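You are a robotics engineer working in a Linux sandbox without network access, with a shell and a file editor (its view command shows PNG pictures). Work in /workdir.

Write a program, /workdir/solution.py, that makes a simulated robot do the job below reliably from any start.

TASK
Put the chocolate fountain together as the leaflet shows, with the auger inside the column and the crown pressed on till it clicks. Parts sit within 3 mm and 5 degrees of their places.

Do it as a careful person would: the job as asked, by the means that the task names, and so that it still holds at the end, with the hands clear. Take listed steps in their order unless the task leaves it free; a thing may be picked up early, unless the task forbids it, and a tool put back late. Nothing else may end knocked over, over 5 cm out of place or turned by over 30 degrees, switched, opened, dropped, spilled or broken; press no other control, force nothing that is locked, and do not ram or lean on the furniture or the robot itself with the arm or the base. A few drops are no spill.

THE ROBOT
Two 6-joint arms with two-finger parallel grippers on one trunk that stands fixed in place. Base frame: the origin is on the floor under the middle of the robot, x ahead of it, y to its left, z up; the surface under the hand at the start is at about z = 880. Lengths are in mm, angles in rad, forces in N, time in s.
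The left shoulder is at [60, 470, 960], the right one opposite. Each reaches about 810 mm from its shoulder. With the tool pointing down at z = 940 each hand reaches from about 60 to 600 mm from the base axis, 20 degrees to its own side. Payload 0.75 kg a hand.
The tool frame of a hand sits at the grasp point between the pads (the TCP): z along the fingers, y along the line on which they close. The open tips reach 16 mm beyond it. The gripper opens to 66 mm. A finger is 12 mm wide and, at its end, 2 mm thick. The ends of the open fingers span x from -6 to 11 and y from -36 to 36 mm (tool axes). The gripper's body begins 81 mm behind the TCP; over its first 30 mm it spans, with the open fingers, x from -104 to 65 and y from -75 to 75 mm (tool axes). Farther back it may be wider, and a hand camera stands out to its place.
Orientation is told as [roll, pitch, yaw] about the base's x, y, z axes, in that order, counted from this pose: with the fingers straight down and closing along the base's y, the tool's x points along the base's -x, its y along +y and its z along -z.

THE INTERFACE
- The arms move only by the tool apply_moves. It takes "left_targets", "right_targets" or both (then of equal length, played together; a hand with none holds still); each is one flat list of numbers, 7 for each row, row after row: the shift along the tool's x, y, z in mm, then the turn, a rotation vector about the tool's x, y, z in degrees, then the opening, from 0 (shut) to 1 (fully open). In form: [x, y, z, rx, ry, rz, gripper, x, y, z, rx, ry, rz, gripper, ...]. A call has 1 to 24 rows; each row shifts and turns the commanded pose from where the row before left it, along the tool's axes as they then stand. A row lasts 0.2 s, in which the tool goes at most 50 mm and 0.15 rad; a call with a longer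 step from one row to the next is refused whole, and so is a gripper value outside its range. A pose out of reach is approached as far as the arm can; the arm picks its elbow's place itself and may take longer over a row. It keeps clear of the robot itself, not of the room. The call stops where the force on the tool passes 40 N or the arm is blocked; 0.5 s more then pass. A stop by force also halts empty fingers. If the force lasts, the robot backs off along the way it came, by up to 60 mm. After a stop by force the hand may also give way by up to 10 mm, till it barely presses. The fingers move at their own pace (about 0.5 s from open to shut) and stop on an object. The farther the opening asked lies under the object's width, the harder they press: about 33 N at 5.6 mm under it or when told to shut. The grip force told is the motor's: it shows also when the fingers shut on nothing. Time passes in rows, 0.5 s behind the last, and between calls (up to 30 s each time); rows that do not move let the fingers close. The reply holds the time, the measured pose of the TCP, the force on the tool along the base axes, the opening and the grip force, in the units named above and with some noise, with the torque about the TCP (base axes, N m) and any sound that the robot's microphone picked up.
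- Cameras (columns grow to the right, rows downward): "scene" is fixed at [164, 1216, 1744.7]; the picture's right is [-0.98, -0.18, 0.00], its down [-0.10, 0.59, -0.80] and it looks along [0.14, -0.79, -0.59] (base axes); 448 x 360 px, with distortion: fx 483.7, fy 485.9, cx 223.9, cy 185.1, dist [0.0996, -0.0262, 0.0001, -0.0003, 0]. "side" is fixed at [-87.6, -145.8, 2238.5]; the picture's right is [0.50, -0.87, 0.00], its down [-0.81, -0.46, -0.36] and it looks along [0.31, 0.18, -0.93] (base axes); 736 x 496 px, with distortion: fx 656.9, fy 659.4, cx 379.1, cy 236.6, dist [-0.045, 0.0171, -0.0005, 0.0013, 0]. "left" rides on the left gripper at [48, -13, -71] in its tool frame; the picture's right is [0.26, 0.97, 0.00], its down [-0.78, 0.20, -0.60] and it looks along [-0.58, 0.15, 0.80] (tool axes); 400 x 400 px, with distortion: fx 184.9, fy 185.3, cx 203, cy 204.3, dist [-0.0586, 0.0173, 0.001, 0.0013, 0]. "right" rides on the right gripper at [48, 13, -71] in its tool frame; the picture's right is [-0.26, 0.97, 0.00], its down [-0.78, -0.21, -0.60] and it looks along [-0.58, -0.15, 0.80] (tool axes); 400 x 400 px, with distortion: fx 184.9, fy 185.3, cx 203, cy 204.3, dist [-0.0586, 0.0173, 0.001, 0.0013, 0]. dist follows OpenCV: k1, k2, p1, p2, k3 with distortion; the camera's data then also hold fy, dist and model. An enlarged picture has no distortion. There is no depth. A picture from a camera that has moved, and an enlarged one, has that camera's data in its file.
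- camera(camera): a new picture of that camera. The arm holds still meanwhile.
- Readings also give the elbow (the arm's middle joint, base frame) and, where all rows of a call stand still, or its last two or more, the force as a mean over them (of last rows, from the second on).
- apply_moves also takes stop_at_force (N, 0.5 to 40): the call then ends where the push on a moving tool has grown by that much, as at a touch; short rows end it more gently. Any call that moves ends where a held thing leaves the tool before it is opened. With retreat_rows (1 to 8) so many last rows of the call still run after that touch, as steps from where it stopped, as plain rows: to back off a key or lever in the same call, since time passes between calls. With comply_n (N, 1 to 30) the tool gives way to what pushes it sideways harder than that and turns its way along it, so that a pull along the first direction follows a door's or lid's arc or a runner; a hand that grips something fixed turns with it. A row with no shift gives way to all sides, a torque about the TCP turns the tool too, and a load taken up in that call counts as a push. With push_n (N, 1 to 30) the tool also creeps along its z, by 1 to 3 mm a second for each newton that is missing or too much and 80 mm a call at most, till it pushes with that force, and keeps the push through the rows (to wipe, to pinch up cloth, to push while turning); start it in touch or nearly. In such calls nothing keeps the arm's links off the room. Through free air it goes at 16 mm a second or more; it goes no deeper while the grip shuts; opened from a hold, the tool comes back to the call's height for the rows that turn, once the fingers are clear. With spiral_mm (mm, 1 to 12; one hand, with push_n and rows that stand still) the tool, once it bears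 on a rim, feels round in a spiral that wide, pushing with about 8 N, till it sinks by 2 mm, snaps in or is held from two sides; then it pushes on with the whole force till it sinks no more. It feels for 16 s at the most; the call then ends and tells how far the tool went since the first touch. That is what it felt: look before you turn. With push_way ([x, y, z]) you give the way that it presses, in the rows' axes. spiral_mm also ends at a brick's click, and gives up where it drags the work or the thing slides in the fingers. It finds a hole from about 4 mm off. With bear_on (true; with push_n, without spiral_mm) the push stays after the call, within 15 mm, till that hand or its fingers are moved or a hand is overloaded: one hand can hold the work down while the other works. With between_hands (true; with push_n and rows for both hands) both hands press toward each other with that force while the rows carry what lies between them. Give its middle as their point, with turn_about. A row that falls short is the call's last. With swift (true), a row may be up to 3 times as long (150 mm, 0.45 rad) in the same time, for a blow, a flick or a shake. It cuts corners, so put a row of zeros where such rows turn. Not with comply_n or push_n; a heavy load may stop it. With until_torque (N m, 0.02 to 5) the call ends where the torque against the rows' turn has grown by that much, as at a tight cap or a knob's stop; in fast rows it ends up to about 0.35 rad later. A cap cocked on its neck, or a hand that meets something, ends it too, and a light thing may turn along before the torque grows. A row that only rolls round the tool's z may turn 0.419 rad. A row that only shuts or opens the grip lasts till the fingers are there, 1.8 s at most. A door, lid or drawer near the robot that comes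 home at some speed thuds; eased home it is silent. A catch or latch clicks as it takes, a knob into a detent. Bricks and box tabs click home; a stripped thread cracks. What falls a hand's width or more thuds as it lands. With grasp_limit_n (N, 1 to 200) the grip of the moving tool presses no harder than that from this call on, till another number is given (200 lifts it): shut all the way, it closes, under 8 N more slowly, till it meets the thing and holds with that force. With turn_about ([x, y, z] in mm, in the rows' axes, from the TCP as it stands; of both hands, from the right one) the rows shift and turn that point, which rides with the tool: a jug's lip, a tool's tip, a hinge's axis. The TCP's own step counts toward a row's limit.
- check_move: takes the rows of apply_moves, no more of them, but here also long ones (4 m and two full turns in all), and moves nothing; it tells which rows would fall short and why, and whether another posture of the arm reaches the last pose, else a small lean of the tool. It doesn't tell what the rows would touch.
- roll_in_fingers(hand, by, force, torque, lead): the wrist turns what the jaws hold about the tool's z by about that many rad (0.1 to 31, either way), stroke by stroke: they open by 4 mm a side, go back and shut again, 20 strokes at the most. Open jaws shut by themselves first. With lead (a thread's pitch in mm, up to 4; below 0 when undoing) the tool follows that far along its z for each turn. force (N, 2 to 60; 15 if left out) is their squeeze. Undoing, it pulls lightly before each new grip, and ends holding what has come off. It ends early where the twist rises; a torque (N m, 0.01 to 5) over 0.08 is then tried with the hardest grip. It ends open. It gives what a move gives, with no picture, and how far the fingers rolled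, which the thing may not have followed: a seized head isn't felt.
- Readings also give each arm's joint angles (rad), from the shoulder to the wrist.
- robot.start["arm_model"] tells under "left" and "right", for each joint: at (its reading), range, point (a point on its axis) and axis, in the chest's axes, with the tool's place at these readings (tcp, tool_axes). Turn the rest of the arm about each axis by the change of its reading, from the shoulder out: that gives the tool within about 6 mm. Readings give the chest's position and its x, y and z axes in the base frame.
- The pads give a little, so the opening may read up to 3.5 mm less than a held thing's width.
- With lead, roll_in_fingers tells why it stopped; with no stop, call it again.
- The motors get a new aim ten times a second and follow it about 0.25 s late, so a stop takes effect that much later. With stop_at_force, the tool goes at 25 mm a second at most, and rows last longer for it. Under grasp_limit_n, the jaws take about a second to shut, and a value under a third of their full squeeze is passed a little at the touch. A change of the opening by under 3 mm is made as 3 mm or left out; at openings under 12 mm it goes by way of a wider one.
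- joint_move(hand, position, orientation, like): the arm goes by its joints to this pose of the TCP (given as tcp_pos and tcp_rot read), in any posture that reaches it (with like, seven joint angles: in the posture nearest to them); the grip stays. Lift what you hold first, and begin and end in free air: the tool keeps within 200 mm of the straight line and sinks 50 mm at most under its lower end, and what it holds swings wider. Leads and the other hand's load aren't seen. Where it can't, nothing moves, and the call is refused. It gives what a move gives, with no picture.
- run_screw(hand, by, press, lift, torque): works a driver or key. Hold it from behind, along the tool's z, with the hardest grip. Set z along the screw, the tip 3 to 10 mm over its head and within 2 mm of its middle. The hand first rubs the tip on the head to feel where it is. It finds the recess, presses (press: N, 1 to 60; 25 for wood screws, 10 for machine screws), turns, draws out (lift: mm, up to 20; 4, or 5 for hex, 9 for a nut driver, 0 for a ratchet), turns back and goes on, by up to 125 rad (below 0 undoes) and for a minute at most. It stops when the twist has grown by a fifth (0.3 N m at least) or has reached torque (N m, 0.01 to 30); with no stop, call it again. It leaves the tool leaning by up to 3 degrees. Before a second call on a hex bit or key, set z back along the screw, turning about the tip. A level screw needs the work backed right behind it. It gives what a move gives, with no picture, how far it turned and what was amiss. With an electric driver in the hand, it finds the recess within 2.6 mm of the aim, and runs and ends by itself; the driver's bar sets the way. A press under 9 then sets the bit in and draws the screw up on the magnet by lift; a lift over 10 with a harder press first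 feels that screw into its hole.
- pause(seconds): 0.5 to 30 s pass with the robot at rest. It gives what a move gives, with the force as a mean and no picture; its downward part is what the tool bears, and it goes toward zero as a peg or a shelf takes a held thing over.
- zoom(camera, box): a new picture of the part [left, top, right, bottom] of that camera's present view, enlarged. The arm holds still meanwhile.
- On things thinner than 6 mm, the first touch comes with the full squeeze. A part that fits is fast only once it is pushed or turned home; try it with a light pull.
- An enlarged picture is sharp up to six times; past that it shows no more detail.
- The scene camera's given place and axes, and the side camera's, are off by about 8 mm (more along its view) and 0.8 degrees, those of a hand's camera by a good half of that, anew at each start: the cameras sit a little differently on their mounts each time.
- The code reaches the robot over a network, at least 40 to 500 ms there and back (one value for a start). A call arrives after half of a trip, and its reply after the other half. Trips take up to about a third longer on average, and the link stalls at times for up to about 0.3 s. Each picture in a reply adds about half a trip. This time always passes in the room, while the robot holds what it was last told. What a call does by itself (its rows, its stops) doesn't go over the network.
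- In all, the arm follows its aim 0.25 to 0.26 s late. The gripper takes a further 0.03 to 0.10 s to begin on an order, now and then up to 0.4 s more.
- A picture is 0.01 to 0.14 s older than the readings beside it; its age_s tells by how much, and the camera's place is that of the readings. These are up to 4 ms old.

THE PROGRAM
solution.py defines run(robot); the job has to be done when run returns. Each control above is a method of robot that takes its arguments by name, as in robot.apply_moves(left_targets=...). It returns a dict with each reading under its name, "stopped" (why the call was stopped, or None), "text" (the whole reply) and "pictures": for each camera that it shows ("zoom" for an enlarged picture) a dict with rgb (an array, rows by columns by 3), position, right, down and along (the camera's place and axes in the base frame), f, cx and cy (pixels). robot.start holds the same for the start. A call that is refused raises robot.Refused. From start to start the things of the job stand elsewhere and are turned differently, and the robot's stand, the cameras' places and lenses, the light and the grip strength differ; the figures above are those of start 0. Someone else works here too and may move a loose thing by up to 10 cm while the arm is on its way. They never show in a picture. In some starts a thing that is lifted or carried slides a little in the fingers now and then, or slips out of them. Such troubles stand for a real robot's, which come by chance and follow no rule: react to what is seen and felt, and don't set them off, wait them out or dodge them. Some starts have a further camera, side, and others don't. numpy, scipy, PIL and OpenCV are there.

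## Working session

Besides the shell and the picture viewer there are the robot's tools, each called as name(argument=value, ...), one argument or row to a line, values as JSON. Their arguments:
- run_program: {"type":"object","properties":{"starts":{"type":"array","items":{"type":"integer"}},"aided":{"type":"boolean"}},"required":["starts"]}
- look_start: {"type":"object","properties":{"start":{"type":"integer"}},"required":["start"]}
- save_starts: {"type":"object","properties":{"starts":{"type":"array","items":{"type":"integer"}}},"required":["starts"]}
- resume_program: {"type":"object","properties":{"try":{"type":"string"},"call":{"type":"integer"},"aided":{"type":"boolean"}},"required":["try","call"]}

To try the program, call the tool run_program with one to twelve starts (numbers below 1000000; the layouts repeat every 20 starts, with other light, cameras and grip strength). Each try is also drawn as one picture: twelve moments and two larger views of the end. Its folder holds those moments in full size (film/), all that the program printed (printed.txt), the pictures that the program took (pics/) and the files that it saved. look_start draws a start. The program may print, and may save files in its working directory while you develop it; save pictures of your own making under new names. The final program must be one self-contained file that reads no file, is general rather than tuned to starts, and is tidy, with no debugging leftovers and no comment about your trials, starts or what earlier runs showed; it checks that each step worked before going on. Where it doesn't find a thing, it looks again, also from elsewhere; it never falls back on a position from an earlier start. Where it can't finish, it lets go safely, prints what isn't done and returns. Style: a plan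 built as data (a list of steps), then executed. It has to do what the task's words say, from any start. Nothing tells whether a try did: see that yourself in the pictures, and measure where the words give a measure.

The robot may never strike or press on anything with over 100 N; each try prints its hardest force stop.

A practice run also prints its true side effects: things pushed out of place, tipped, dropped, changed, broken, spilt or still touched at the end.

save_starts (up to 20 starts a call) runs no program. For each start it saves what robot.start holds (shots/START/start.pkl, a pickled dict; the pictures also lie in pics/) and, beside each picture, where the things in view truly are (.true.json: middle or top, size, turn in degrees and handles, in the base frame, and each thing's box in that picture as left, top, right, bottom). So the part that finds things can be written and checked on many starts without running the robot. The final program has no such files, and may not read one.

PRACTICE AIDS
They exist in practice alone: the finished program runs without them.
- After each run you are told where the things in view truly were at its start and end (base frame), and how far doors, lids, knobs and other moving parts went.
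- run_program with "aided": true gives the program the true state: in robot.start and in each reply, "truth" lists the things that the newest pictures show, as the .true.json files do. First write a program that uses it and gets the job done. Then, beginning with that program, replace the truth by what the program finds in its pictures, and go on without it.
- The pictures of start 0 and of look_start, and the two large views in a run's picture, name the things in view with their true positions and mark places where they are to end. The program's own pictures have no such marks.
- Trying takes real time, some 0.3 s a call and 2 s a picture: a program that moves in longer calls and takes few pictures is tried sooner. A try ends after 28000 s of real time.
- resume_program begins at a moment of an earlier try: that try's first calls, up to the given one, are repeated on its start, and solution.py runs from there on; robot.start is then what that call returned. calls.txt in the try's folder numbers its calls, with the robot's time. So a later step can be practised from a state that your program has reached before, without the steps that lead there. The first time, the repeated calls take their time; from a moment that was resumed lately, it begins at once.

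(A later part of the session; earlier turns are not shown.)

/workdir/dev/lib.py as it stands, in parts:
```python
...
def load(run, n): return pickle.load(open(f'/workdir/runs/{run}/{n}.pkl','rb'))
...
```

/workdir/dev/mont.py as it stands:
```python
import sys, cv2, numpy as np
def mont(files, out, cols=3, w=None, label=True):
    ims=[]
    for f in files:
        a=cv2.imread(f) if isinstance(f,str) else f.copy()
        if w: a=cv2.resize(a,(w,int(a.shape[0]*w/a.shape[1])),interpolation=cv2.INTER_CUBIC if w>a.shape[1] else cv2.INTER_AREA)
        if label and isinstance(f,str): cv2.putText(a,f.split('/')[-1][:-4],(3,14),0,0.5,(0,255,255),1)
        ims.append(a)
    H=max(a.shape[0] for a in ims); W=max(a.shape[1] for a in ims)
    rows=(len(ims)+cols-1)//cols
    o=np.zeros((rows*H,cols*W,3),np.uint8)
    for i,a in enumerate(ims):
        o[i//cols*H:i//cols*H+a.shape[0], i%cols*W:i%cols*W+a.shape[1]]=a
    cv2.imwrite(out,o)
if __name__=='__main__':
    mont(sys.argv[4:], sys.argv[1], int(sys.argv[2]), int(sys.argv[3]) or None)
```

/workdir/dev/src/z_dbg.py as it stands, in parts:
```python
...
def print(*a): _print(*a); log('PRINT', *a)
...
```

```bash
cd /workdir/dev; cat src/g_cell.py src/h_job.py src/z_dbg.py; cat lib.py
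```

```text
# ------------------------------------------------------------------------------------------------ looking and moving

class Cell:
    """The robot in its workplace: moves clear of what it knows, and looks for what it doesn't."""
    CAMERA_FLOOR = spread(.15, .5, .15, .15)
    STANDING = spread(.15, 2, 4, 2.5)

    def __init__(self, robot):
        self.robot = robot
        self.arms = self.left, self.right = Arm(robot, 'left'), Arm(robot, 'right')
        self.world = World(self.arms)
        self.site = None

    def other(self, arm):
        return self.right if arm is self.left else self.left

    def known(self):
        return [name for name in SHAPES if self.world.knows(name)]

    def load(self, arm):
        return next((name for name in self.known() if self.world.parent[name] == arm.name), None)

    def clearance(self, arm, T, near=(), load=None, opening=None, alone=False):
        """Room round the arm at these tool poses. Only the hand's body counts against the parts that are near."""
        world, other = self.world, self.other(arm)
        held = self.load(arm)
        name, grasp = load or (held, world.relative(arm.name, held)[0] if held else None)
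        body = ball_solids(balls(arm, T, arm.opening if opening is None else opening))
        top = world['counter'][2, 3] + (5 if len(self.known()) == len(SHAPES) else 180)
        room = [box_solids(np.array([((200, -1500, 0), (1500, 1500, top))]))]
        if self.site is not None:
            room.append(box_solids(KEEP_OUT + self.site))
        if not alone:
            room.append(ball_solids(balls(other, world[other.name], other.opening) + [0, 0, 0, 25]))
        close = [np.zeros((0, 8))]
        for part in self.known():
            if part != name:
                (close if part in near else room).append(part_solids(SHAPES[part], world[part]))
        room = np.vstack(room)
        least = np.minimum(distance(body, room), distance(body[..., 8:, :], np.vstack(close)) + 6)
        if name:
            least = np.minimum(least, distance(part_solids(SHAPES[name], T @ grasp), room['counter' in near:]))
        return least

    def run_through(self, arm, corners, pace):
        path, last, before = [], self.world[arm.name], arm.q
        for T in corners:
            path.append(between(last, T, pace, ease=True))
            last = T
        try:
            arm.follow(self.world.motor_angles(arm, np.concatenate(path)))
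        finally:
            self.world.moved(arm, norm(arm.q - before))

    def straight(self, arm, T, pace=12):
        self.run_through(arm, [T], pace)
        arm.unhindered()

    def travel(self, arm, T):
        corners = route(arm, self.world[arm.name], T, lambda poses: self.clearance(arm, poses))
        self.run_through(arm, corners, 24 if self.load(arm) else 34)
        arm.unhindered()

    def home_in(self, arm, T, within=.5):
        """Corrects the hand's pose till it is within so many mm, 0.3 degrees counting as one."""
        for _ in range(5):
            d = gap(self.world[arm.name], T)
            if max(norm(d[3:]), norm(d[:3]) / (.6 * DEG)) < within:
                break
            self.straight(arm, T)

    def park(self, arm):
        T = pose(heading(-.1 * arm.side, 55 * DEG), (330, 440 * arm.side, 1230))
        if norm(gap(self.world[arm.name], T)[3:]) > 30:
            self.travel(arm, T)

    def face(self, arm, target, reach, dip, swing=0, roll=0, avoid=np.zeros((0, 8))):
        """Brings the hand's camera to where it sees the target, as near as may be to this distance and attitude."""
        ways = np.array(list(itertools.product((0, -30, 40, 80, 130), (0, -10, 10, -20, 20, 32),
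                                               (0, -15, 15, -30, 30, -45, 45))), float)
        R = heading(arm.bearing(target) + (swing + ways[:, 2]) * DEG, (dip + ways[:, 1]) * DEG) @ spin(2, roll * DEG)
        T = pose(R, target) @ pose(p=np.outer(reach + ways[:, 0], [-.03, 0, -1]) - [40, 0, 0])
        room = np.minimum(self.clearance(arm, T), distance(ball_solids(balls(arm, T, 66)), avoid) - 25)
        other = self.other(arm)
        sight = target + (carry(T, np.array([[48., 0, -71]])) - target) * np.linspace(.35, .9, 8)[:, None]
        blinds = [ball_solids(balls(other, self.world[other.name], other.opening))]
        blinds += [part_solids(SHAPES[name], self.world[name]) for name in self.known()
                   if norm(self.world[name][:2, 3] - target[:2]) > 25]
        blind = np.maximum(40 - distance(solids(sight), np.vstack(blinds)), 0)
        cost = abs(ways) @ [.2, .8, .6] + blind + 1000 * ((room < 20) | (arm.leeway(T) < .02))
        for best in np.argsort(cost)[:4]:
            if cost[best] < 1000 and self.reaches(arm, T[best]):
                return True
        return False

    def reaches(self, arm, T):
        try:
            route(arm, self.world[arm.name], T, lambda poses: self.clearance(arm, poses))
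        except Trouble:
            return False
        self.travel(arm, T)
        return True

    def shoot(self, arm, box):
        """An enlarged picture from the hand, with all that may stand before the parts in it."""
        world, other = self.world, self.other(arm)
        picture = self.robot.zoom(camera=arm.name, box=[int(edge) for edge in box])['pictures']['zoom']
        told = pose(np.column_stack([picture[axis] for axis in ('right', 'down', 'along')]), picture['position'])
        if arm.mount is None:
            arm.mount = inv(arm.chain(arm.q)[0]) @ told
            world.put(arm.eye, arm.name, arm.mount, spread(.5, .5, 4.5, 4.5))
        arm.q = arm.angles(told @ inv(arm.mount))
        view, back = View(picture), inv(world[arm.eye])
        view.arm, view.fingers = arm, [carry(back @ world[arm.name], block) for block in Fingers(arm.opening).blocks]
        cover = balls(other, world[other.name], other.opening)
        view.balls = np.column_stack([carry(back, cover[:, :3]), cover[:, 3] + 1])
        return view

    def frame_on(self, arm, points, margin):
        """The square of the hand camera's picture that holds these points, or None."""
        lens = self.robot.start['pictures'][arm.name]
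        size, seen = lens['rgb'].shape[0], carry(inv(self.world[arm.eye]), points)
        flat = np.clip(seen[:, :2] / np.maximum(seen[:, 2:], 5), -1.3, 1.3)
        r2 = (flat ** 2).sum(1, keepdims=True)
        pixels = lens['f'] * flat * (1 + lens['dist'][0] * r2 + lens['dist'][1] * r2 ** 2) + [lens['cx'], lens['cy']]
        low, high = np.clip(pixels.min(0), 0, size), np.clip(pixels.max(0), 0, size)
        if (high - low).min() < 4:
            return None
        side = int(np.clip((high - low).max() + 2 * margin * lens['f'] / np.median(norm(seen, axis=1)), 66, size))
        corner = np.int32(np.clip((low + high - side) / 2, 0, size - side))
        return [*corner, *corner + side]

    def screen(self, view, name):
        """Readies a view for one part: the fingers and all other parts may hide it."""
        view.cover(view.fingers)
        view.bodies = []
        for part in self.known():
            T = self.world.relative(view.arm.eye, part)[0]
            if part != name and (view.shows(view.project(carry(T, SHAPES[part].hull))).any() or norm(T[:3, 3]) < 150):
                view.bodies.append((SHAPES[part], inv(T)))

    def see(self, view, name, shape=None, least=.42):
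        """Matches a known part in the view and learns from it; tells how well it fitted."""
        if shape is None:
            shape = SHAPES[name]
            self.screen(view, name)
        T, L = self.world.relative(view.arm.eye, name)
        match = view.match(shape, T, L @ self.world.P @ L.T + np.diag(self.CAMERA_FLOOR ** 2) * 4)
        if match is None or match.support < least:
            return 0
        self.world.fuse(view.arm.eye, name, match, self.CAMERA_FLOOR)
        return match.support

    def look(self, arm, names, points=None, margin=10):
        """Takes one picture of these parts, or of these points on them; gives the names of those that were seen."""
        if points is None:
            points = np.vstack([carry(self.world[name], SHAPES[name].hull) for name in names])
        box = self.frame_on(arm, points, margin)
        view = box and self.shoot(arm, box)
        return [name for name in names if view and self.see(view, name)]

    def calibrate_hand(self, arm):
        """Finds from the fingers' outline how the camera sits on its mount."""
        fits = 0
        for grip in (.6, .8, 1):
            arm.open_to(grip)
            arm.read(self.robot.pause(seconds=.5))
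            fits += self.see(self.shoot(arm, (90, 110, 310, 330)), arm.name, Fingers(arm.opening), .65) > 0
        return fits > 1

    def guesses(self, view, name):
        """Poses at which a part may stand upright in the view, the likeliest first."""
        world, shape = self.world, SHAPES[name]
        eye, floor = world[view.arm.eye], world['counter'][2, 3] + 3
        self.screen(view, name)
        found = []
        for pixel in itertools.product(*(np.linspace(35, size - 35, 5) for size in view.size)):
            ray = eye[:3, :3] @ np.r_[(pixel - view.centre) / view.f, 1]
            foot = eye[:3, 3] + ray * (floor + shape.height / 2 - eye[2, 3]) / min(ray[2], -.01) - shape.middle
            if norm(foot - eye[:3, 3]) < 750 and view.shows(np.array(pixel)):
                for twist in range(0, 360, 90) if isinstance(shape, Screw) else [0]:
                    T = inv(eye) @ pose(spin(2, twist * DEG), foot)
                    found.append(view.sweep(shape, T, np.diag(spread(0, 0, 50, 0) ** 2), 46))
        chosen = []
        for score, T in sorted(found, key=lambda result: -result[0]):
            T = eye @ T
            taken = [(world[part], SHAPES[part].bulk[0, 0]) for part in self.known()] + [(G, 0) for G in chosen]
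            if score > .12 and all(norm(T[:2, 3] - G[:2, 3]) > radius + .7 * shape.radius for G, radius in taken):
                chosen.append(T)
        return chosen[:3]

    def confirm(self, arm, name, T):
        """Takes a close look at a guess, and keeps the part if it stands there."""
        world = self.world
        doubt = self.STANDING * [1, 1, 30 if isinstance(SHAPES[name], Screw) else 1, 1, 1, 1]
        if name == 'base':
            T, doubt = shift(z=world['counter'][2, 3] - T[2, 3]) @ T, spread(.05, .1, 15, .05)
        world.put(name, 'counter', inv(world['counter']) @ T, doubt)
        box = self.frame_on(arm, carry(T, SHAPES[name].hull), 14)
        if box and self.see(self.shoot(arm, box), name, least=.52):
            return True
        world.forget(name)
        return False

    def scan(self, arm, names):
        """Searches the free part of the hand camera's picture for the parts that are not known."""
        for box in ((90, 0, 310, 220), (0, 0, 220, 220), (180, 0, 400, 220)):
            missing = [name for name in names if not self.world.knows(name)]
            view = self.shoot(arm, box) if missing else None
            for name in missing:
                any(self.confirm(arm, name, T) for T in self.guesses(view, name))

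    def search(self, names, spots):
        """Scans these spots on the counter, then again from other sides, till the parts are known."""
        for (dip, swing, reach), spot in itertools.product(((62, 0, 290), (48, 25, 260), (78, -25, 270)), spots):
            if all(map(self.world.knows, names)):
                return
            arm = min(self.arms, key=lambda arm: norm(arm.shoulder[:2] - spot[:2]))
            if swing < 0 and norm(self.other(arm).shoulder[:2] - spot[:2]) < 700:
                arm = self.other(arm)
            self.park(self.other(arm))
            if self.face(arm, spot, reach, dip, swing * arm.side):
                self.scan(arm, names)
        missing = [name for name in names if not self.world.knows(name)]
        if missing:
            raise Trouble('not found: ' + ', '.join(missing))

    def find_parts(self, names, first=()):
        offsets = ((-50, 240), (-50, -250), (130, 100), (-110, 0), (100, 280), (40, -120), (-50, 400), (-50, -400))
        self.search(names, [*first, *(self.site + (x, y, 30) for x, y in offsets)])

    def survey(self):
        """Calibrates both arms on the base, then finds the other parts."""
        world = self.world
        for arm in self.arms:
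            self.park(arm)
            if not self.calibrate_hand(arm):
                self.face(arm, np.array([400., 250 * arm.side, 900]), 300, 70)
                if not self.calibrate_hand(arm):
                    raise Trouble(f'the {arm.name} camera does not show the fingers')
        self.search(['base'], [np.array([x, y, 920.]) for x, y in ((440, 50), (440, -150), (440, 250), (560, 50))])
        self.site = world['base'][:3, 3]
        for arm in sorted(self.arms, key=lambda arm: norm(world[arm.name][:3, 3] - self.site)):
            self.park(self.other(arm))
            for reach, dip, swing, roll in ((240, 60, 0, 0), (260, 38, 0, 20), (190, 75, 30, 0), (240, 45, -25, -20)):
                if self.face(arm, world['base'][:3, 3] + 55 * UP, reach, dip, swing * arm.side, roll * arm.side):
                    self.look(arm, ['base'], margin=22)
        self.site = world['base'][:3, 3]
        self.find_parts(list(SHAPES))


def run(robot):
    cell = Cell(robot)
    cell.survey()


# ===================================================== development only
import time as _time, pickle as _pickle, traceback as _tb, copy as _copy
np.set_printoptions(precision=2, suppress=True, linewidth=220)
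_LOG = open('log.txt', 'w'); _D = dict(pic=0, calls=0, truth={}, clock=0., cmd={}, moves=[], sees=[], t0=_time.process_time())
_print = print
def log(*a): _print('%6.1f c%-3d' % (_D['clock'], _D['calls']), *a, file=_LOG, flush=True)
def print(*a): _print(*a); log('PRINT', *a)
class _Robot:
    def __init__(s, r):
        s._r, s.start, s.Refused = r, r.start, r.Refused; s._took(r.start)
    def _took(s, r):
        _D['clock'] = r.get('clock', _D['clock']); T = r.get('truth') or []
        for t in (T['things'] if isinstance(T, dict) else T):
            if 'fountain' in t['name']: _D['truth'][t['name'].replace('fountain ', '')] = (t, _D['calls'])
    def __getattr__(s, n):
        f = getattr(s._r, n)
        def call(**k):
            r = f(**k); _D['calls'] += 1; s._took(r)
            if n == 'zoom': _D['pic'] += 1; _D['last_rgb'] = r['pictures']['zoom']['rgb']
            if n == 'apply_moves':
                for h in ('left', 'right'):
                    if h + '_targets' in k:
                        _D['moves'].append((h, np.reshape(k[h + '_targets'], (-1, 7)), {a: b for a, b in r.items() if a not in ('pictures', 'truth')}))
                extra = [l for l in r['text'].split('\n') if not l.startswith(('clock', 'left_', 'right_', 'chest', 'truth'))]
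                if r['stopped'] or any(w in r['text'] for w in ('reach', 'sound', 'click', 'thud', 'hear')): log('TEXT', r['stopped'], ' | '.join(extra)[:300])
            return r
        return call
def _err(w, name):
    if name not in _D['truth'] or _D['truth'][name][1] != _D['calls']: return ''
    t = _D['truth'][name][0]; T = w[name]
    return 'err %s lean %.1f/%s' % (np.round(carry(T, SHAPES[name].middle[None])[0] - t['centre'], 1), lean(T) / DEG, t.get('tilt'))
def _wrap(cls, name):
    def deco(f):
        old = getattr(cls, name); setattr(cls, name, lambda *a, **k: f(old, *a, **k))
    return deco
@_wrap(Cell, 'shoot')
def _(old, s, arm, box):
    v = old(s, arm, box); v.n = _D['calls']; v.box = [int(b) for b in box]; return v
@_wrap(View, 'match')
def _(old, v, shape, prior, S):
    m = old(v, shape, prior, S); _D['m'] = (m, prior, S); return m
@_wrap(Cell, 'see')
def _(old, s, v, name, *a, **k):
    _D['m'] = None; r = old(s, v, name, *a, **k)
    if not _D['m']: return r
    m, prior, S = _D['m']; d = gap(prior, m.pose) if m else np.zeros(6)
    key = {id(x): n for n, x in SHAPES.items()}
    _D['sees'].append(dict(n=v.n, arm=v.arm.name, name=name, f=v.f, centre=v.centre, fingers=v.fingers if name in SHAPES else [], balls=v.balls, bodies=[(key[id(a)], b) for a, b in v.bodies], prior=prior, S=S, pose=m and m.pose, support=m and m.support, ok=bool(r), opening=v.arm.opening, post=s.world.relative(v.arm.eye, name)[0], parent=str(s.world.parent.get(name))))
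    log('  see#%d' % (len(_D['sees']) - 1), v.arm.name[0], name, 'box', v.box[2] - v.box[0], 'ok' if r else 'NO', m and '%.2f n%d' % (m.support, m.count), 'd', np.round(d[:2] / DEG, 1), np.round(d[3:], 1), 'chi %.0f' % (d @ solve(S, d)), _err(s.world, name) if name in SHAPES else '')
    return r
@_wrap(Cell, 'run_through')
def _(old, s, arm, corners, pace):
    try: old(s, arm, corners, pace)
    finally:
        T = s.world[arm.name]; G = corners[-1]
        log('  move', arm.name[0], len(corners), 'to', np.round(G[:3, 3]), 'off', np.round(T[:3, 3] - G[:3, 3], 1), '%.1fdeg' % (norm(gap(T, G)[:3]) / DEG), 'lead', np.round(arm.lead * 1000).astype(int), 'F', arm.reply[arm.name + '_contact_force'], 'w', arm.opening)
@_wrap(Cell, '__init__')
def _(old, s, robot):
    old(s, robot); _D['cell'] = s
@_wrap(Trouble, '__init__')
def _(old, s, *a):
    old(s, *a); log('TROUBLE', *a)
_run = run
def run(robot):
    try: _run(_Robot(robot))
    except Exception: print(_tb.format_exc())
    w = _D['cell'].world
    for arm in _D['cell'].arms: log(arm.name, 'offsets', w.x[w.slot[arm]] / DEG, 'sd', np.sqrt(np.diag(w.P))[w.slot[arm]] / DEG)
    for n in _D['cell'].known(): log(n, w[n][:3, 3], 'lean %.1f' % (lean(w[n]) / DEG), 'truth', _D['truth'].get(n, ({},))[0].get('centre'))
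    _print('cpu %.0f calls %d pics %d clock %.0f' % (_time.process_time() - _D['t0'], _D['calls'], _D['pic'], _D['clock']))
    _pickle.dump({k: _D[k] for k in ('moves', 'sees')}, open('dbg.pkl', 'wb'))
import pickle,glob,types,time,sys,copy,json,os
exec(''.join(open(n).read() for n in sorted(glob.glob('/workdir/dev/src/[a-h]_*.py'))))
sys.path.insert(0,'/workdir/dev')
from mont import mont
np.set_printoptions(precision=2, suppress=True, linewidth=200)
def load(run, n): return pickle.load(open(f'/workdir/runs/{run}/{n}.pkl','rb'))
def campose(p): return pose(np.column_stack([p['right'],p['down'],p['along']]),p['position'])
def sees(run):
    S=load(run,'dbg')['sees']; files=sorted(glob.glob(f'/workdir/runs/{run}/pics/*zoom.png'),key=lambda f:int(os.path.basename(f).split('_')[0]))
    byn={n:f for n,f in zip(sorted({s['n'] for s in S}),files)}
    for i,s in enumerate(S): s['run']=run; s['i']=i; s['file']=files[s['pic']-1] if 'pic' in s else None
    return S
def view_of(s):
    v=View(dict(rgb=cv2.imread(s['file'])[:,:,::-1],f=s['f'],cx=s['centre'][0],cy=s['centre'][1]))
    v.cover(s['fingers']); v.balls=s['balls']; v.bodies=[(SHAPES[n],b) for n,b in s['bodies']]
    return v
def shape_of(s): return SHAPES.get(s['name']) or Fingers(s['opening'])
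def overlay(v,shape,T,k=1,label='',dots=True):
    im=np.clip(v.image[:,:,::-1],0,255).astype(np.uint8); im=cv2.resize(im,None,fx=k,fy=k,interpolation=cv2.INTER_CUBIC)
    px,n,_=v.expect(shape,T); s=v.shows(px); px,n=px[s],n[s]
    if len(px) and dots:
        o,f=v.edges(px,n,2)
        for p,g in zip(px,f&(abs(o)<.8)): cv2.circle(im,tuple(int(a) for a in ((p+.5)*k-.5)*16),12,(0,255,0) if g else (0,0,255),-1,cv2.LINE_AA,4)
    im=cv2.rotate(im,cv2.ROTATE_180); cv2.putText(im,label,(3,14),0,.5,(0,255,255),1)
    return im
def fit_shape(groups,build,par,free,reaches=(5,4,3,2,2,2),damp=1.):
    """groups: [([views], T, S)] ; Gauss-Newton over the shape's parameters with the poses marginalised"""
    par=dict(par); Ts=[g[1] for g in groups]
    def bare(p):
        s=build(p); s.hides=lambda pts,eye: np.zeros(len(pts),bool); return s
    for reach in reaches:
        shape=build(par); b0=bare(par); bs=[bare({**par,k:par[k]+1e-4}) for k in free]; A=np.eye(len(free))*damp; b=np.zeros(len(free)); keep=[]; sup=[]
        for gi,(views,T0,S) in enumerate(groups):
            T=Ts[gi]; eye=inv(T)[:3,3]; P,W=b0.outline(eye); dP=[x.outline(eye)[0] for x in bs]
            dP=np.array([(d-P)/1e-4 if d.shape==P.shape else 0*P for d in dP]).reshape(len(free),len(P),3); Js=[];Rs=[];Fs=[]
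            for v in views:
                vis=~shape.hides(P,eye); seen=carry(T,P); vis&=v.shows(v.project(seen))&(seen[:,2]>15)
                for o,back in v.bodies: vis&=~o.hides(carry(back,seen),back[:3,3])
                if len(v.balls):
                    al=np.clip(seen@v.balls[:,:3].T/(seen**2).sum(1)[:,None],0,1); vis&=(norm(al[...,None]*seen[:,None]-v.balls[:,:3],axis=2)>v.balls[:,3]).all(1)
                if vis.sum()<5: continue
                sl=v.slopes(T,P[vis]); w=np.einsum('nij,nj->ni',sl[...,3:],W[vis]); n=w[:,::-1]*[-1,1]/norm(w,axis=1)[:,None]; J=np.einsum('ni,nij->nj',n,sl)
                o,f=v.edges(v.project(seen[vis]),n,reach); Js.append(np.c_[J,np.einsum('nj,knj->nk',J[:,3:],dP[:,vis])]); Rs.append(o); Fs.append(f)
            if not Js: continue
            J,r,f=np.vstack(Js),np.concatenate(Rs),np.concatenate(Fs); w=f/(1+(r/(reach/3))**2)/2; H=(J.T*w)@J; g=(J.T*w)@r
            H[:6,:6]+=inv(S); g[:6]+=inv(S)@gap(T,T0); K=inv(H[:6,:6]); A+=H[6:,6:]-H[6:,:6]@K@H[:6,6:]; b+=g[6:]-H[6:,:6]@K@g[:6]; keep.append((gi,K,H,g)); sup.append(np.mean(f*np.exp(-(r/.8)**2)))
        d=solve(A,b)
        for k,x in zip(free,d): par[k]+=x
        for gi,K,H,g in keep: Ts[gi]=Ts[gi]@nudge(K@(g[:6]-H[:6,6:]@d))
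    print('support %.3f'%np.mean(sup),' '.join('%s=%.2f(%.2f)'%(k,par[k],s) for k,s in zip(free,np.sqrt(np.diag(inv(A))))))
    return par,Ts
```

View /workdir/start0/pics/000_side.png

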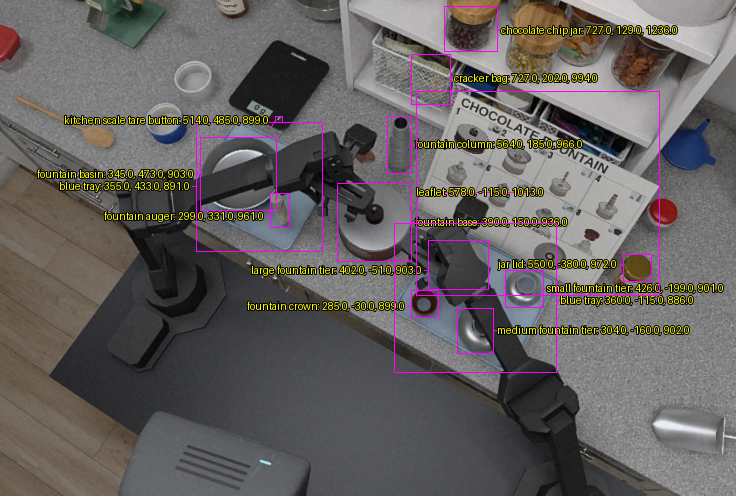

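```bash
cd /workdir; ls; ls runs; ls runs/007_start12 runs/007_start12/pics | head -40; cat runs/007_start12/log.txt | cut -c1-190 | head -90; cat dev/mont.py; cat shots/0/pics/000_side.true.json | head -c 2500
```

```text
__pycache__
dev
pics
runs
shots
solution.py
start0
002_start1
003_start0
004_start0
005_start0
006_start0
006_start3
006_start9
007_start12
007_start3
007_start8
runs/007_start12:
calls.txt
dbg.pkl
film
film.png
log.txt
pics
printed.txt
solution.py

runs/007_start12/pics:
000_left.json
000_left.png
000_right.json
000_right.png
000_scene.json
000_scene.png
000_side.json
000_side.png
005_zoom.json
005_zoom.png
008_zoom.json
008_zoom.png
012_zoom.json
012_zoom.png
017_zoom.json
017_zoom.png
021_zoom.json
021_zoom.png
024_zoom.json
024_zoom.png
027_zoom.json
027_zoom.png
028_zoom.json
028_zoom.png
030_zoom.json
030_zoom.png
033_zoom.json
033_zoom.png
035_zoom.json
   4.1 c1     move l 1 to [ 330.  440. 1230.] off [-3.7  2.6  0.3] 1.3deg lead [-34   6 -20  38  -3 -21] F [-0.4, -1.8, -2.3] w 66.1
   6.7 c4     see#0 l left box 220 ok 0.97 n120 d [-0.1  0.2] [-10.3   0.1   0.1] chi 5 
   9.8 c7     see#1 l left box 220 ok 0.95 n120 d [0.  0.2] [ 0.1 -0.  -0.2] chi 0 
  12.8 c10    see#2 l left box 220 ok 0.95 n115 d [0.  0.2] [-0.2  0.1  0.3] chi 1 
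  17.4 c11    move r 1 to [ 330. -440. 1230.] off [-2.8 -2.3 -3.6] 1.0deg lead [ 24   3  -9 -25  -1  11] F [2.0, 0.9, 2.4] w 66.1
  20.1 c14    see#3 r right box 220 ok 0.96 n120 d [0.2 0.3] [ 3.2 -1.  -1.8] chi 1 
  23.1 c17    see#4 r right box 220 ok 0.97 n118 d [0.1 0.1] [ 0.1  0.  -0.2] chi 0 
  26.1 c20    see#5 r right box 220 ok 0.94 n104 d [0.  0.1] [-0.1 -0.1  0.3] chi 1 
  30.4 c21    move l 1 to [ 378.  119. 1199.] off [-1.2 -0.7 -6.5] 0.9deg lead [  2  10 -31 -18   9  10] F [-3.7, 5.1, -5.6] w 66.1
  30.4 c23    see#6 l base box 156 ok 0.75 n194 d [-1.3  3.5] [-5.5 -5.3 -3.4] chi 3 err [1.  0.5 0.5] lean 0.0/0
  33.1 c24    move l 1 to [ 338.  159. 1167.] off [0.6 0.4 0.8] 0.3deg lead [  3 -10  14  -3  -6 -14] F [4.0, -3.5, 2.6] w 66.1
  33.1 c25    see#7 l base box 157 ok 0.72 n320 d [-0.4 -0. ] [-0.7 -1.4  1. ] chi 1 err [1.1 3.8 0.7] lean 0.0/0
  35.6 c26    move l 1 to [ 260.  224. 1131.] off [-1.5  1.2 -0.2] 0.7deg lead [ 0  3 -1 -7  6 11] F [1.6, -1.1, 2.8] w 66.1
  35.6 c27    see#8 l base box 146 ok 0.71 n323 d [0.2 0.3] [ 0.8  0.3 -3.5] chi 4 err [ 3.8  1.3 -1. ] lean 0.0/0
  39.3 c28    move l 1 to [ 389.  103. 1129.] off [-1.  -1.2 -1.4] 0.4deg lead [ 12   5  -9 -12   1   0] F [-6.1, 6.2, -5.4] w 66.1
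  39.3 c29    see#9 l base box 179 ok 0.72 n215 d [ 0.  -0.1] [-0.1  0.8 -0.2] chi 1 err [ 3.4  1.6 -0.7] lean 0.0/0
  42.6 c30    move l 1 to [ 368.  239. 1135.] off [-3.   4.   0.3] 0.6deg lead [-8  4 -3  8 -8 -4] F [4.5, -1.9, 1.7] w 66.1
  42.6 c31    see#10 l base box 157 ok 0.68 n333 d [-0.2  0. ] [ 0.1 -1.2  0.8] chi 1 err [ 4.5  1.7 -0.7] lean 0.0/0
  46.0 c32    move l 1 to [ 330.  440. 1230.] off [-3.2  4.7 -0.4] 0.8deg lead [-30   9 -25  33   9 -28] F [0.3, -0.1, -3.8] w 66.1
  51.1 c33    move r 1 to [ 335.   -0. 1149.] off [-2.9 -0.2 -7.8] 1.2deg lead [ -2   7 -27  17   2 -11] F [-2.7, -5.0, -3.3] w 66.1
  51.1 c34    see#11 r base box 154 ok 0.71 n321 d [4.  3.1] [-17.1  15.4   9.1] chi 3 err [-1.7 -3.8 -1. ] lean 0.0/0
  53.7 c35    move r 1 to [ 285.  -49. 1129.] off [-3.3  2.3 -2. ] 0.9deg lead [  2 -12   9 -13  -2  15] F [2.2, 5.3, 1.9] w 66.1
  53.7 c36    see#12 r base box 142 ok 0.69 n319 d [-0.  -0.1] [2.1 0.  0.9] chi 1 err [-1.8 -4.  -1.2] lean 0.0/0
  57.0 c37    move r 1 to [ 326.   60. 1116.] off [-2.8  2.   0.6] 0.7deg lead [ 1  0  8  2 -7 16] F [-2.9, -9.3, -5.0] w 66.1
  57.0 c38    see#13 r base box 180 ok 0.72 n275 d [-0.2 -0.3] [ 1.3 -1.5  0.9] chi 4 err [-1.  -3.2 -1.3] lean 0.0/0
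  60.1 c39    move r 1 to [ 393.  -42. 1135.] off [-0.6 -1.8 -0.7] 0.7deg lead [ -1  16 -27 -10   9   0] F [-4.3, -1.7, -2.0] w 66.1
  60.1 c40    see#14 r base box 157 ok 0.71 n310 d [0.3 0. ] [0.  1.2 1.3] chi 2 err [-0.6 -2.9 -1.2] lean 0.0/0
  65.1 c41    move r 1 to [ 330. -440. 1230.] off [-2.7 -4.   0.4] 1.6deg lead [ 46   5 -20 -56   6  27] F [0.4, 0.2, -2.6] w 66.1
  67.2 c42    move l 1 to [ 267.  371. 1161.] off [-4.   1.1  3.5] 1.7deg lead [ 28  14   4 -31   2  33] F [2.3, 0.0, 3.2] w 66.1
  67.2 c44    see#15 l basin box 145 ok 0.58 n375 d [ 0.1 -0.4] [ 5.6 -0.3  2.9] chi 5 err [ 3.7 -0.8 -0.5] lean 0.1/0
  67.2 c45    see#16 l auger box 105 ok 0.61 n284 d [-0.5  0.6] [-1.5 -1.5  1. ] chi 5 err [ 0.6  0.5 -1.5] lean 0.2/0
  67.2 c46    see#17 l column box 101 ok 0.65 n347 d [-0.   0.1] [-2.3  1.6  1.9] chi 1 err [ 1.3 -3.  -1.1] lean 0.0/0
  67.2 c47    see#18 l large tier box 66 NO 0.42 n29 d [ 0. -0.] [4.6 1.5 2.3] chi 2 err [289.9 249.2  -3. ] lean 0.0/0
  67.2 c48    see#19 l large tier box 66 NO 0.38 n32 d [0. 0.] [ 0.  -0.3 -2. ] chi 1 err [181.6 310.   -3. ] lean 0.0/0
  67.2 c49    see#20 l large tier box 66 NO 0.18 n175 d [ 0.  -0.1] [12.2 -5.3  8.9] chi 21 err [276.8 571.7  -3. ] lean 0.0/0
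  67.2 c50    see#21 l medium tier box 66 ok 0.55 n21 d [-0.  0.] [-0.5 -0.1  0.3] chi 0 err [399.1 354.4  -2.7] lean 0.0/0
  67.2 c51    see#22 l small tier box 66 NO 0.25 n138 d [ 0. -0.] [0.6 0.1 0. ] chi 0 err [ 22.6 766.9  -3. ] lean 0.0/0
  67.2 c52    see#23 l small tier box 66 ok 0.53 n21 d [ 0. -0.] [-1.7 -0.7 -1.1] chi 0 err [162.1 470.1  -4. ] lean 0.0/0
  67.2 c53    see#24 l crown box 66 NO 0.03 n144 d [-0.  0.] [-0.2  1.3 -0.2] chi 0 err [ 88.8 367.   -3. ] lean 0.0/0
  67.2 c54    see#25 l crown box 66 NO 0.32 n61 d [-0.1  0. ] [12.   3.1  3.4] chi 11 err [ 86.9 303.1  -3. ] lean 0.0/0
  67.2 c55    see#26 l crown box 66 NO 0.08 n150 d [ 0.  -0.1] [-1.2  1.3 -0.4] chi 0 err [407.6 552.7  -3. ] lean 0.0/0
  67.2 c57    see#27 l large tier box 66 ok 0.87 n150 d [-0.1 -0. ] [-0.2  0.5  3. ] chi 1 err [-6.1 -0.7 -0.4] lean 0.0/0
  67.2 c58    see#28 l crown box 66 NO 0.02 n138 d [0. 0.] [ 0.1 -2.1  0.4] chi 0 err [ 87.8 364.8  -3. ] lean 0.0/0
  67.2 c59    see#29 l crown box 66 NO 0.24 n69 d [0. 0.] [ 0.3 -0.8 -0. ] chi 0 err [ 86.8 302.7  -3. ] lean 0.0/0
  67.2 c60    see#30 l crown box 66 NO 0.21 n126 d [-0.1 -0.1] [0.1 0.3 0.9] chi 0 err [ 35.8 301.8  -3. ] lean 0.0/0
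  67.2 c62    see#31 l crown box 66 NO 0.21 n144 d [-0.  -0.1] [ 0.1 -0.3  0.5] chi 0 err [555.9 852.9  -3. ] lean 0.0/0
  67.2 c63    see#32 l crown box 66 NO 0.18 n150 d [ 0.2 -0.1] [ 3.9 -1.4  3.2] chi 3 err [275.9 749.4  -3. ] lean 0.0/0
  67.2 c64    see#33 l crown box 66 NO 0.08 n150 d [ 0. -0.] [-0.3 -0.8 -0.3] chi 0 err [406.8 553.7  -3. ] lean 0.0/0
  77.1 c65    move l 1 to [ 330.  440. 1230.] off [-1.  2.  0.] 0.6deg lead [-12  12 -12  19   1 -10] F [-2.1, -0.4, -5.2] w 66.1
  80.3 c66    move r 1 to [ 278. -223. 1188.] off [-2.7 -1.1 -2.1] 1.3deg lead [-17  18 -26  37   2 -21] F [-2.2, -3.2, -3.1] w 66.1
  80.3 c68    see#34 r crown box 66 ok 0.87 n145 d [ 0.2 -0.1] [ 2.2 -3.   2.2] chi 2 err [-2.5 -2.4 -1.1] lean 0.0/0
  80.3 c68  left offsets [-1.99 -0.17  0.31  3.37 -1.6   1.49  0.01 -0.01 -0.07] sd [0.13 0.27 0.41 0.1  0.19 0.32 0.02 0.07 0.16]
  80.3 c68  right offsets [ 0.84  0.27  0.18 -3.47  1.07 -2.12 -0.01  0.    0.02] sd [0.1  0.3  0.4  0.11 0.18 0.34 0.02 0.07 0.19]
  80.3 c68  base [389.06  97.23 879.01] lean 0.0 truth [390.0, 100.0, 936.0]
  80.3 c68  basin [353.93 408.05 884.45] lean 0.2 truth [350.0, 409.0, 903.0]
  80.3 c68  auger [300.64 268.83 883.32] lean 0.2 truth [300.0, 268.0, 961.0]
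  80.3 c68  column [433.4  270.22 883.72] lean 0.0 truth [432.0, 273.0, 971.0]
  80.3 c68  large tier [ 368.87 -104.68  884.61] lean 0.0 truth [375.0, -104.0, 903.0]
  80.3 c68  medium tier [675.12 142.63 882.1 ] lean 0.0 truth [276.0, -212.0, 902.0]
  80.3 c68  small tier [559.92 218.22 880.87] lean 0.0 truth [398.0, -252.0, 901.0]
  80.3 c68  crown [255.47 -84.38 883.92] lean 0.0 truth [258.0, -82.0, 899.0]
import sys, cv2, numpy as np
def mont(files, out, cols=3, w=None, label=True):
    ims=[]
    for f in files:
        a=cv2.imread(f) if isinstance(f,str) else f.copy()
        if w: a=cv2.resize(a,(w,int(a.shape[0]*w/a.shape[1])),interpolation=cv2.INTER_CUBIC if w>a.shape[1] else cv2.INTER_AREA)
        if label and isinstance(f,str): cv2.putText(a,f.split('/')[-1][:-4],(3,14),0,0.5,(0,255,255),1)
        ims.append(a)
    H=max(a.shape[0] for a in ims); W=max(a.shape[1] for a in ims)
    rows=(len(ims)+cols-1)//cols
    o=np.zeros((rows*H,cols*W,3),np.uint8)
    for i,a in enumerate(ims):
        o[i//cols*H:i//cols*H+a.shape[0], i%cols*W:i%cols*W+a.shape[1]]=a
    cv2.imwrite(out,o)
if __name__=='__main__':
    mont(sys.argv[4:], sys.argv[1], int(sys.argv[2]), int(sys.argv[3]) or None)
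{"time_s": 0.0, "things": [{"name": "fountain base", "centre": [390.0, 150.0, 936.0], "size": [160.0, 160.0, 112.0], "yaw": -90.0, "tilt": 0, "foot_top_z": [880.0, 992.0], "box": [337, 183, 411, 261]}, {"name": "fountain basin", "centre": [345.0, 473.0, 903.0], "size": [183.0, 183.0, 36.0], "yaw": -87.0, "tilt": 0, "foot_top_z": [885.0, 921.0], "box": [200, 137, 276, 210]}, {"name": "fountain auger", "centre": [299.0, 331.0, 961.0], "size": [26.0, 26.0, 152.0], "yaw": -87.0, "tilt": 0, "foot_top_z": [885.0, 1037.0], "box": [270, 193, 289, 227]}, {"name": "fountain column", "centre": [564.0, 185.0, 966.0], "size": [58.0, 58.0, 172.0], "yaw": 108.0, "tilt": 0, "foot_top_z": [880.0, 1052.0], "box": [387, 116, 411, 173]}, {"name": "large fountain tier", "centre": [402.0, -51.0, 903.0], "size": [132.0, 132.0, 36.0], "yaw": -90.0, "tilt": 0, "foot_top_z": [885.0, 921.0], "box": [428, 240, 488, 289]}, {"name": "medium fountain tier", "centre": [304.0, -160.0, 902.0], "size": [106.0, 106.0, 34.0], "yaw": -90.0, "tilt": 0, "foot_top_z": [885.0, 919.0], "box": [457, 308, 493, 353]}, {"name": "small fountain tier", "centre": [426.0, -199.0, 901.0], "size": [82.0, 82.0, 32.0], "yaw": -90.0, "tilt": 0, "foot_top_z": [885.0, 917.0], "box": [505, 270, 543, 307]}, {"name": "fountain crown", "centre": [285.0, -30.0, 899.0], "size": [56.0, 56.0, 28.0], "yaw": -90.0, "tilt": 0, "foot_top_z": [885.0, 913.0], "box": [411, 290, 438, 317]}, {"name": "blue tray", "centre": [360.0, -115.0, 886.0], "size": [280.0, 235.0, 12.0], "yaw": -90.0, "tilt": 0, "foot_top_z": [880.0, 892.0], "box": [394, 223, 556, 372]}, {"name": "leaflet", "centre": [578.0, -115.0, 1013.0], "size": [420.0, 193.0, 265.0], "yaw": -90.0, "tilt": 0, "foot_top_z": [880.0, 1145.0], "box": [416, 91, 659, 295]}, {"name": "blue tray",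 "centre": [355.0, 433.0, 891.0], "size": [280.0, 235.0, 22.0], "yaw": -87.0, "tilt": 0, "foot_top_z": [880.0, 902.0], "box": [196, 122, 322, 251]}, {"name": "kitchen scale tare button", "centre": [514.0, 485.0, 899.0], "handles": [[514.0, 485.0, 901.0]], "moves": "slides", "axis": [0.0, 0.0, -1.0], "now": -0.0, "shut_open": [0.0, 2.0], "box": [275, 116, 282, 122]}, {"name": "chocolate chip jar", "centre": [727.0, 129.0, 1236.0], "size": [94.0, 94.0, 91.0], "yaw": -90.0, "tilt": 0, "foot_top_z": [1191.0, 1282.0], "box": [444, 6, 497, 51]}, {"name": "jar lid", "centre": [550.0, -380.0, 972.0], "size": [55.0, 54.0, 13.0], "yaw": -80.0, "tilt": 0, "foot_top_z": [965.0, 978.0], "box": [623,
```

```bash
cd /workdir/dev; cat > t5.py <<'EOF'
import json,glob,numpy as np
for s in range(20):
    T={}
    for f in glob.glob(f'/workdir/shots/{s}/pics/*.true.json'):
        for t in json.load(open(f))['things']:
            T[(t['name'],tuple(t['centre']))]=t
    base=[t for t in T.values() if t['name']=='fountain base'][0]['centre']
    out=[]
    for t in T.values():
        c=t['centre']
        if t['name'].startswith('fountain') or 'fountain' in t['name'] or t['name']=='leaflet': continue
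        if 'size' not in t: continue
        if 150<c[0]<base[0]+230 and abs(c[1]-base[1])<620 and t.get('foot_top_z',[0,0])[1]>881:
            out.append('%s(%d,%d h%d %dx%d)'%(t['name'],c[0]-base[0],c[1]-base[1],t['foot_top_z'][1]-880,*t['size'][:2]))
    print(s,base[:2],' '.join(out))
EOF
python t5.py; python - <<'EOF'
import pickle
r=pickle.load(open('/workdir/runs/007_start12/dbg.pkl','rb'))['moves'][5][2]
print(r)
EOF
```

```text
0 [390.0, 150.0] blue tray(-30,-265 h12 280x235) blue tray(-35,283 h22 280x235) jar lid(160,-530 h98 55x54)
1 [390.0, 100.0] blue tray(-53,-268 h12 280x235) blue tray(-27,260 h22 280x235)
2 [390.0, 100.0] blue tray(-51,-268 h12 280x235) blue tray(-34,270 h22 280x235)
3 [390.0, 50.0] blue tray(-40,-257 h12 280x235) blue tray(-43,271 h22 280x235)
4 [390.0, 50.0] blue tray(-55,-264 h12 280x235) blue tray(-45,268 h22 280x235)
5 [440.0, -50.0] ramekin(-20,560 h46 90x88) ramekin(110,570 h46 90x88) blue tray(-35,-261 h12 280x235) blue tray(-36,267 h22 280x235) kitchen scale(210,390 h18 170x220)
6 [490.0, 0.0] blue tray(-56,-255 h12 280x235) blue tray(-36,281 h22 280x235)
7 [440.0, 50.0] blue tray(-38,-285 h12 280x235) blue tray(-27,260 h22 280x235)
8 [490.0, 150.0] blue tray(-46,-241 h12 280x235) blue tray(-43,274 h22 280x235)
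9 [440.0, 50.0] blue tray(-53,-260 h12 280x235) blue tray(-44,280 h22 280x235)
10 [440.0, 100.0] blue tray(-30,-265 h12 280x235) blue tray(-40,266 h22 280x235)
11 [390.0, 50.0] blue tray(-39,-259 h12 280x235) blue tray(-29,265 h22 280x235)
12 [390.0, 100.0] blue tray(-58,-267 h12 280x235) blue tray(-32,269 h22 280x235)
13 [390.0, 50.0] blue tray(-54,-248 h12 280x235) blue tray(-38,262 h22 280x235)
14 [440.0, -50.0] blue tray(-42,-244 h12 280x235) blue tray(-30,273 h22 280x235) jar lid(160,-530 h98 55x54)
15 [390.0, 0.0] blue tray(-46,-263 h12 280x235) blue tray(-31,273 h22 280x235)
16 [490.0, 150.0] blue tray(-35,-266 h12 280x235) blue tray(-35,280 h22 280x235)
17 [490.0, 50.0] blue tray(-50,-259 h12 280x235) blue tray(-53,275 h22 280x235)
18 [440.0, 0.0] blue tray(-36,-256 h12 280x235) blue tray(-44,279 h22 280x235)
19 [440.0, 100.0] blue tray(-45,-258 h12 280x235) blue tray(-34,284 h22 280x235)
{'stopped': None, 'text': "clock: 18.9\nleft_tcp_pos: [326.2, 443.6, 1232.4]\nleft_tcp_rot: [-0.03, -0.621, -0.086]\nleft_contact_force: [-0.3, -0.2, -1.4]\nleft_mean force: [-0.03, -0.13, -1.56]\nleft_torque: [-0.01, -0.04, 0.01]\nleft_grip_width: 66.1\nleft_gripper_force: 0.1\nleft_joint angles: [0.072, -0.56, 0.0, 1.611, 0.038, 1.471, -0.016]\nleft_elbow: [-48.8, 477.9, 1245.9]\nright_tcp_pos: [327.1, -442.3, 1226.3]\nright_tcp_rot: [0.021, -0.606, 0.086]\nright_contact_force: [1.3, 0.8, 1.9]\nright_mean force: [1.96, 1.21, 2.63]\nright_torque: [-0.05, 0.08, -0.05]\nright_grip_width: 39.9\nright_gripper_force: 0.1\nright_joint angles: [0.089, -0.557, 0.0, 1.625, 0.021, 1.468, 0.0]\nright_elbow: [-48.1, -480.1, 1245.9]\nright joints allow a turn about the tool's z of: [2.967, -2.967]\nchest position: [-0.0, -0.0, 960.1]\nchest axes: [[1.0, 0.0, 0.0], [0.0, 1.0, 0.0], [0.0, 0.0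, 1.0]]", 'clock': 18.9, 'left_tcp_pos': [326.2, 443.6, 1232.4], 'left_tcp_rot': [-0.03, -0.621, -0.086], 'left_contact_force': [-0.3, -0.2, -1.4], 'left_mean force': [-0.03, -0.13, -1.56], 'left_torque': [-0.01, -0.04, 0.01], 'left_grip_width': 66.1, 'left_gripper_force': 0.1, 'left_joint angles': [0.072, -0.56, 0.0, 1.611, 0.038, 1.471, -0.016], 'left_elbow': [-48.8, 477.9, 1245.9], 'right_tcp_pos': [327.1, -442.3, 1226.3], 'right_tcp_rot': [0.021, -0.606, 0.086], 'right_contact_force': [1.3, 0.8, 1.9], 'right_mean force': [1.96, 1.21, 2.63], 'right_torque': [-0.05, 0.08, -0.05], 'right_grip_width': 39.9, 'right_gripper_force': 0.1, 'right_joint angles': [0.089, -0.557, 0.0, 1.625, 0.021, 1.468, 0.0], 'right_elbow': [-48.1, -480.1, 1245.9], "right joints allow a turn about the tool's z of": [2.967, -2.967], 'chest position': [-0.0, -0.0, 960.1], 'chest axes': [[1.0, 0.0, 0.0], [0.0, 1.0, 0.0], [0.0, 0.0, 1.0]]}
```

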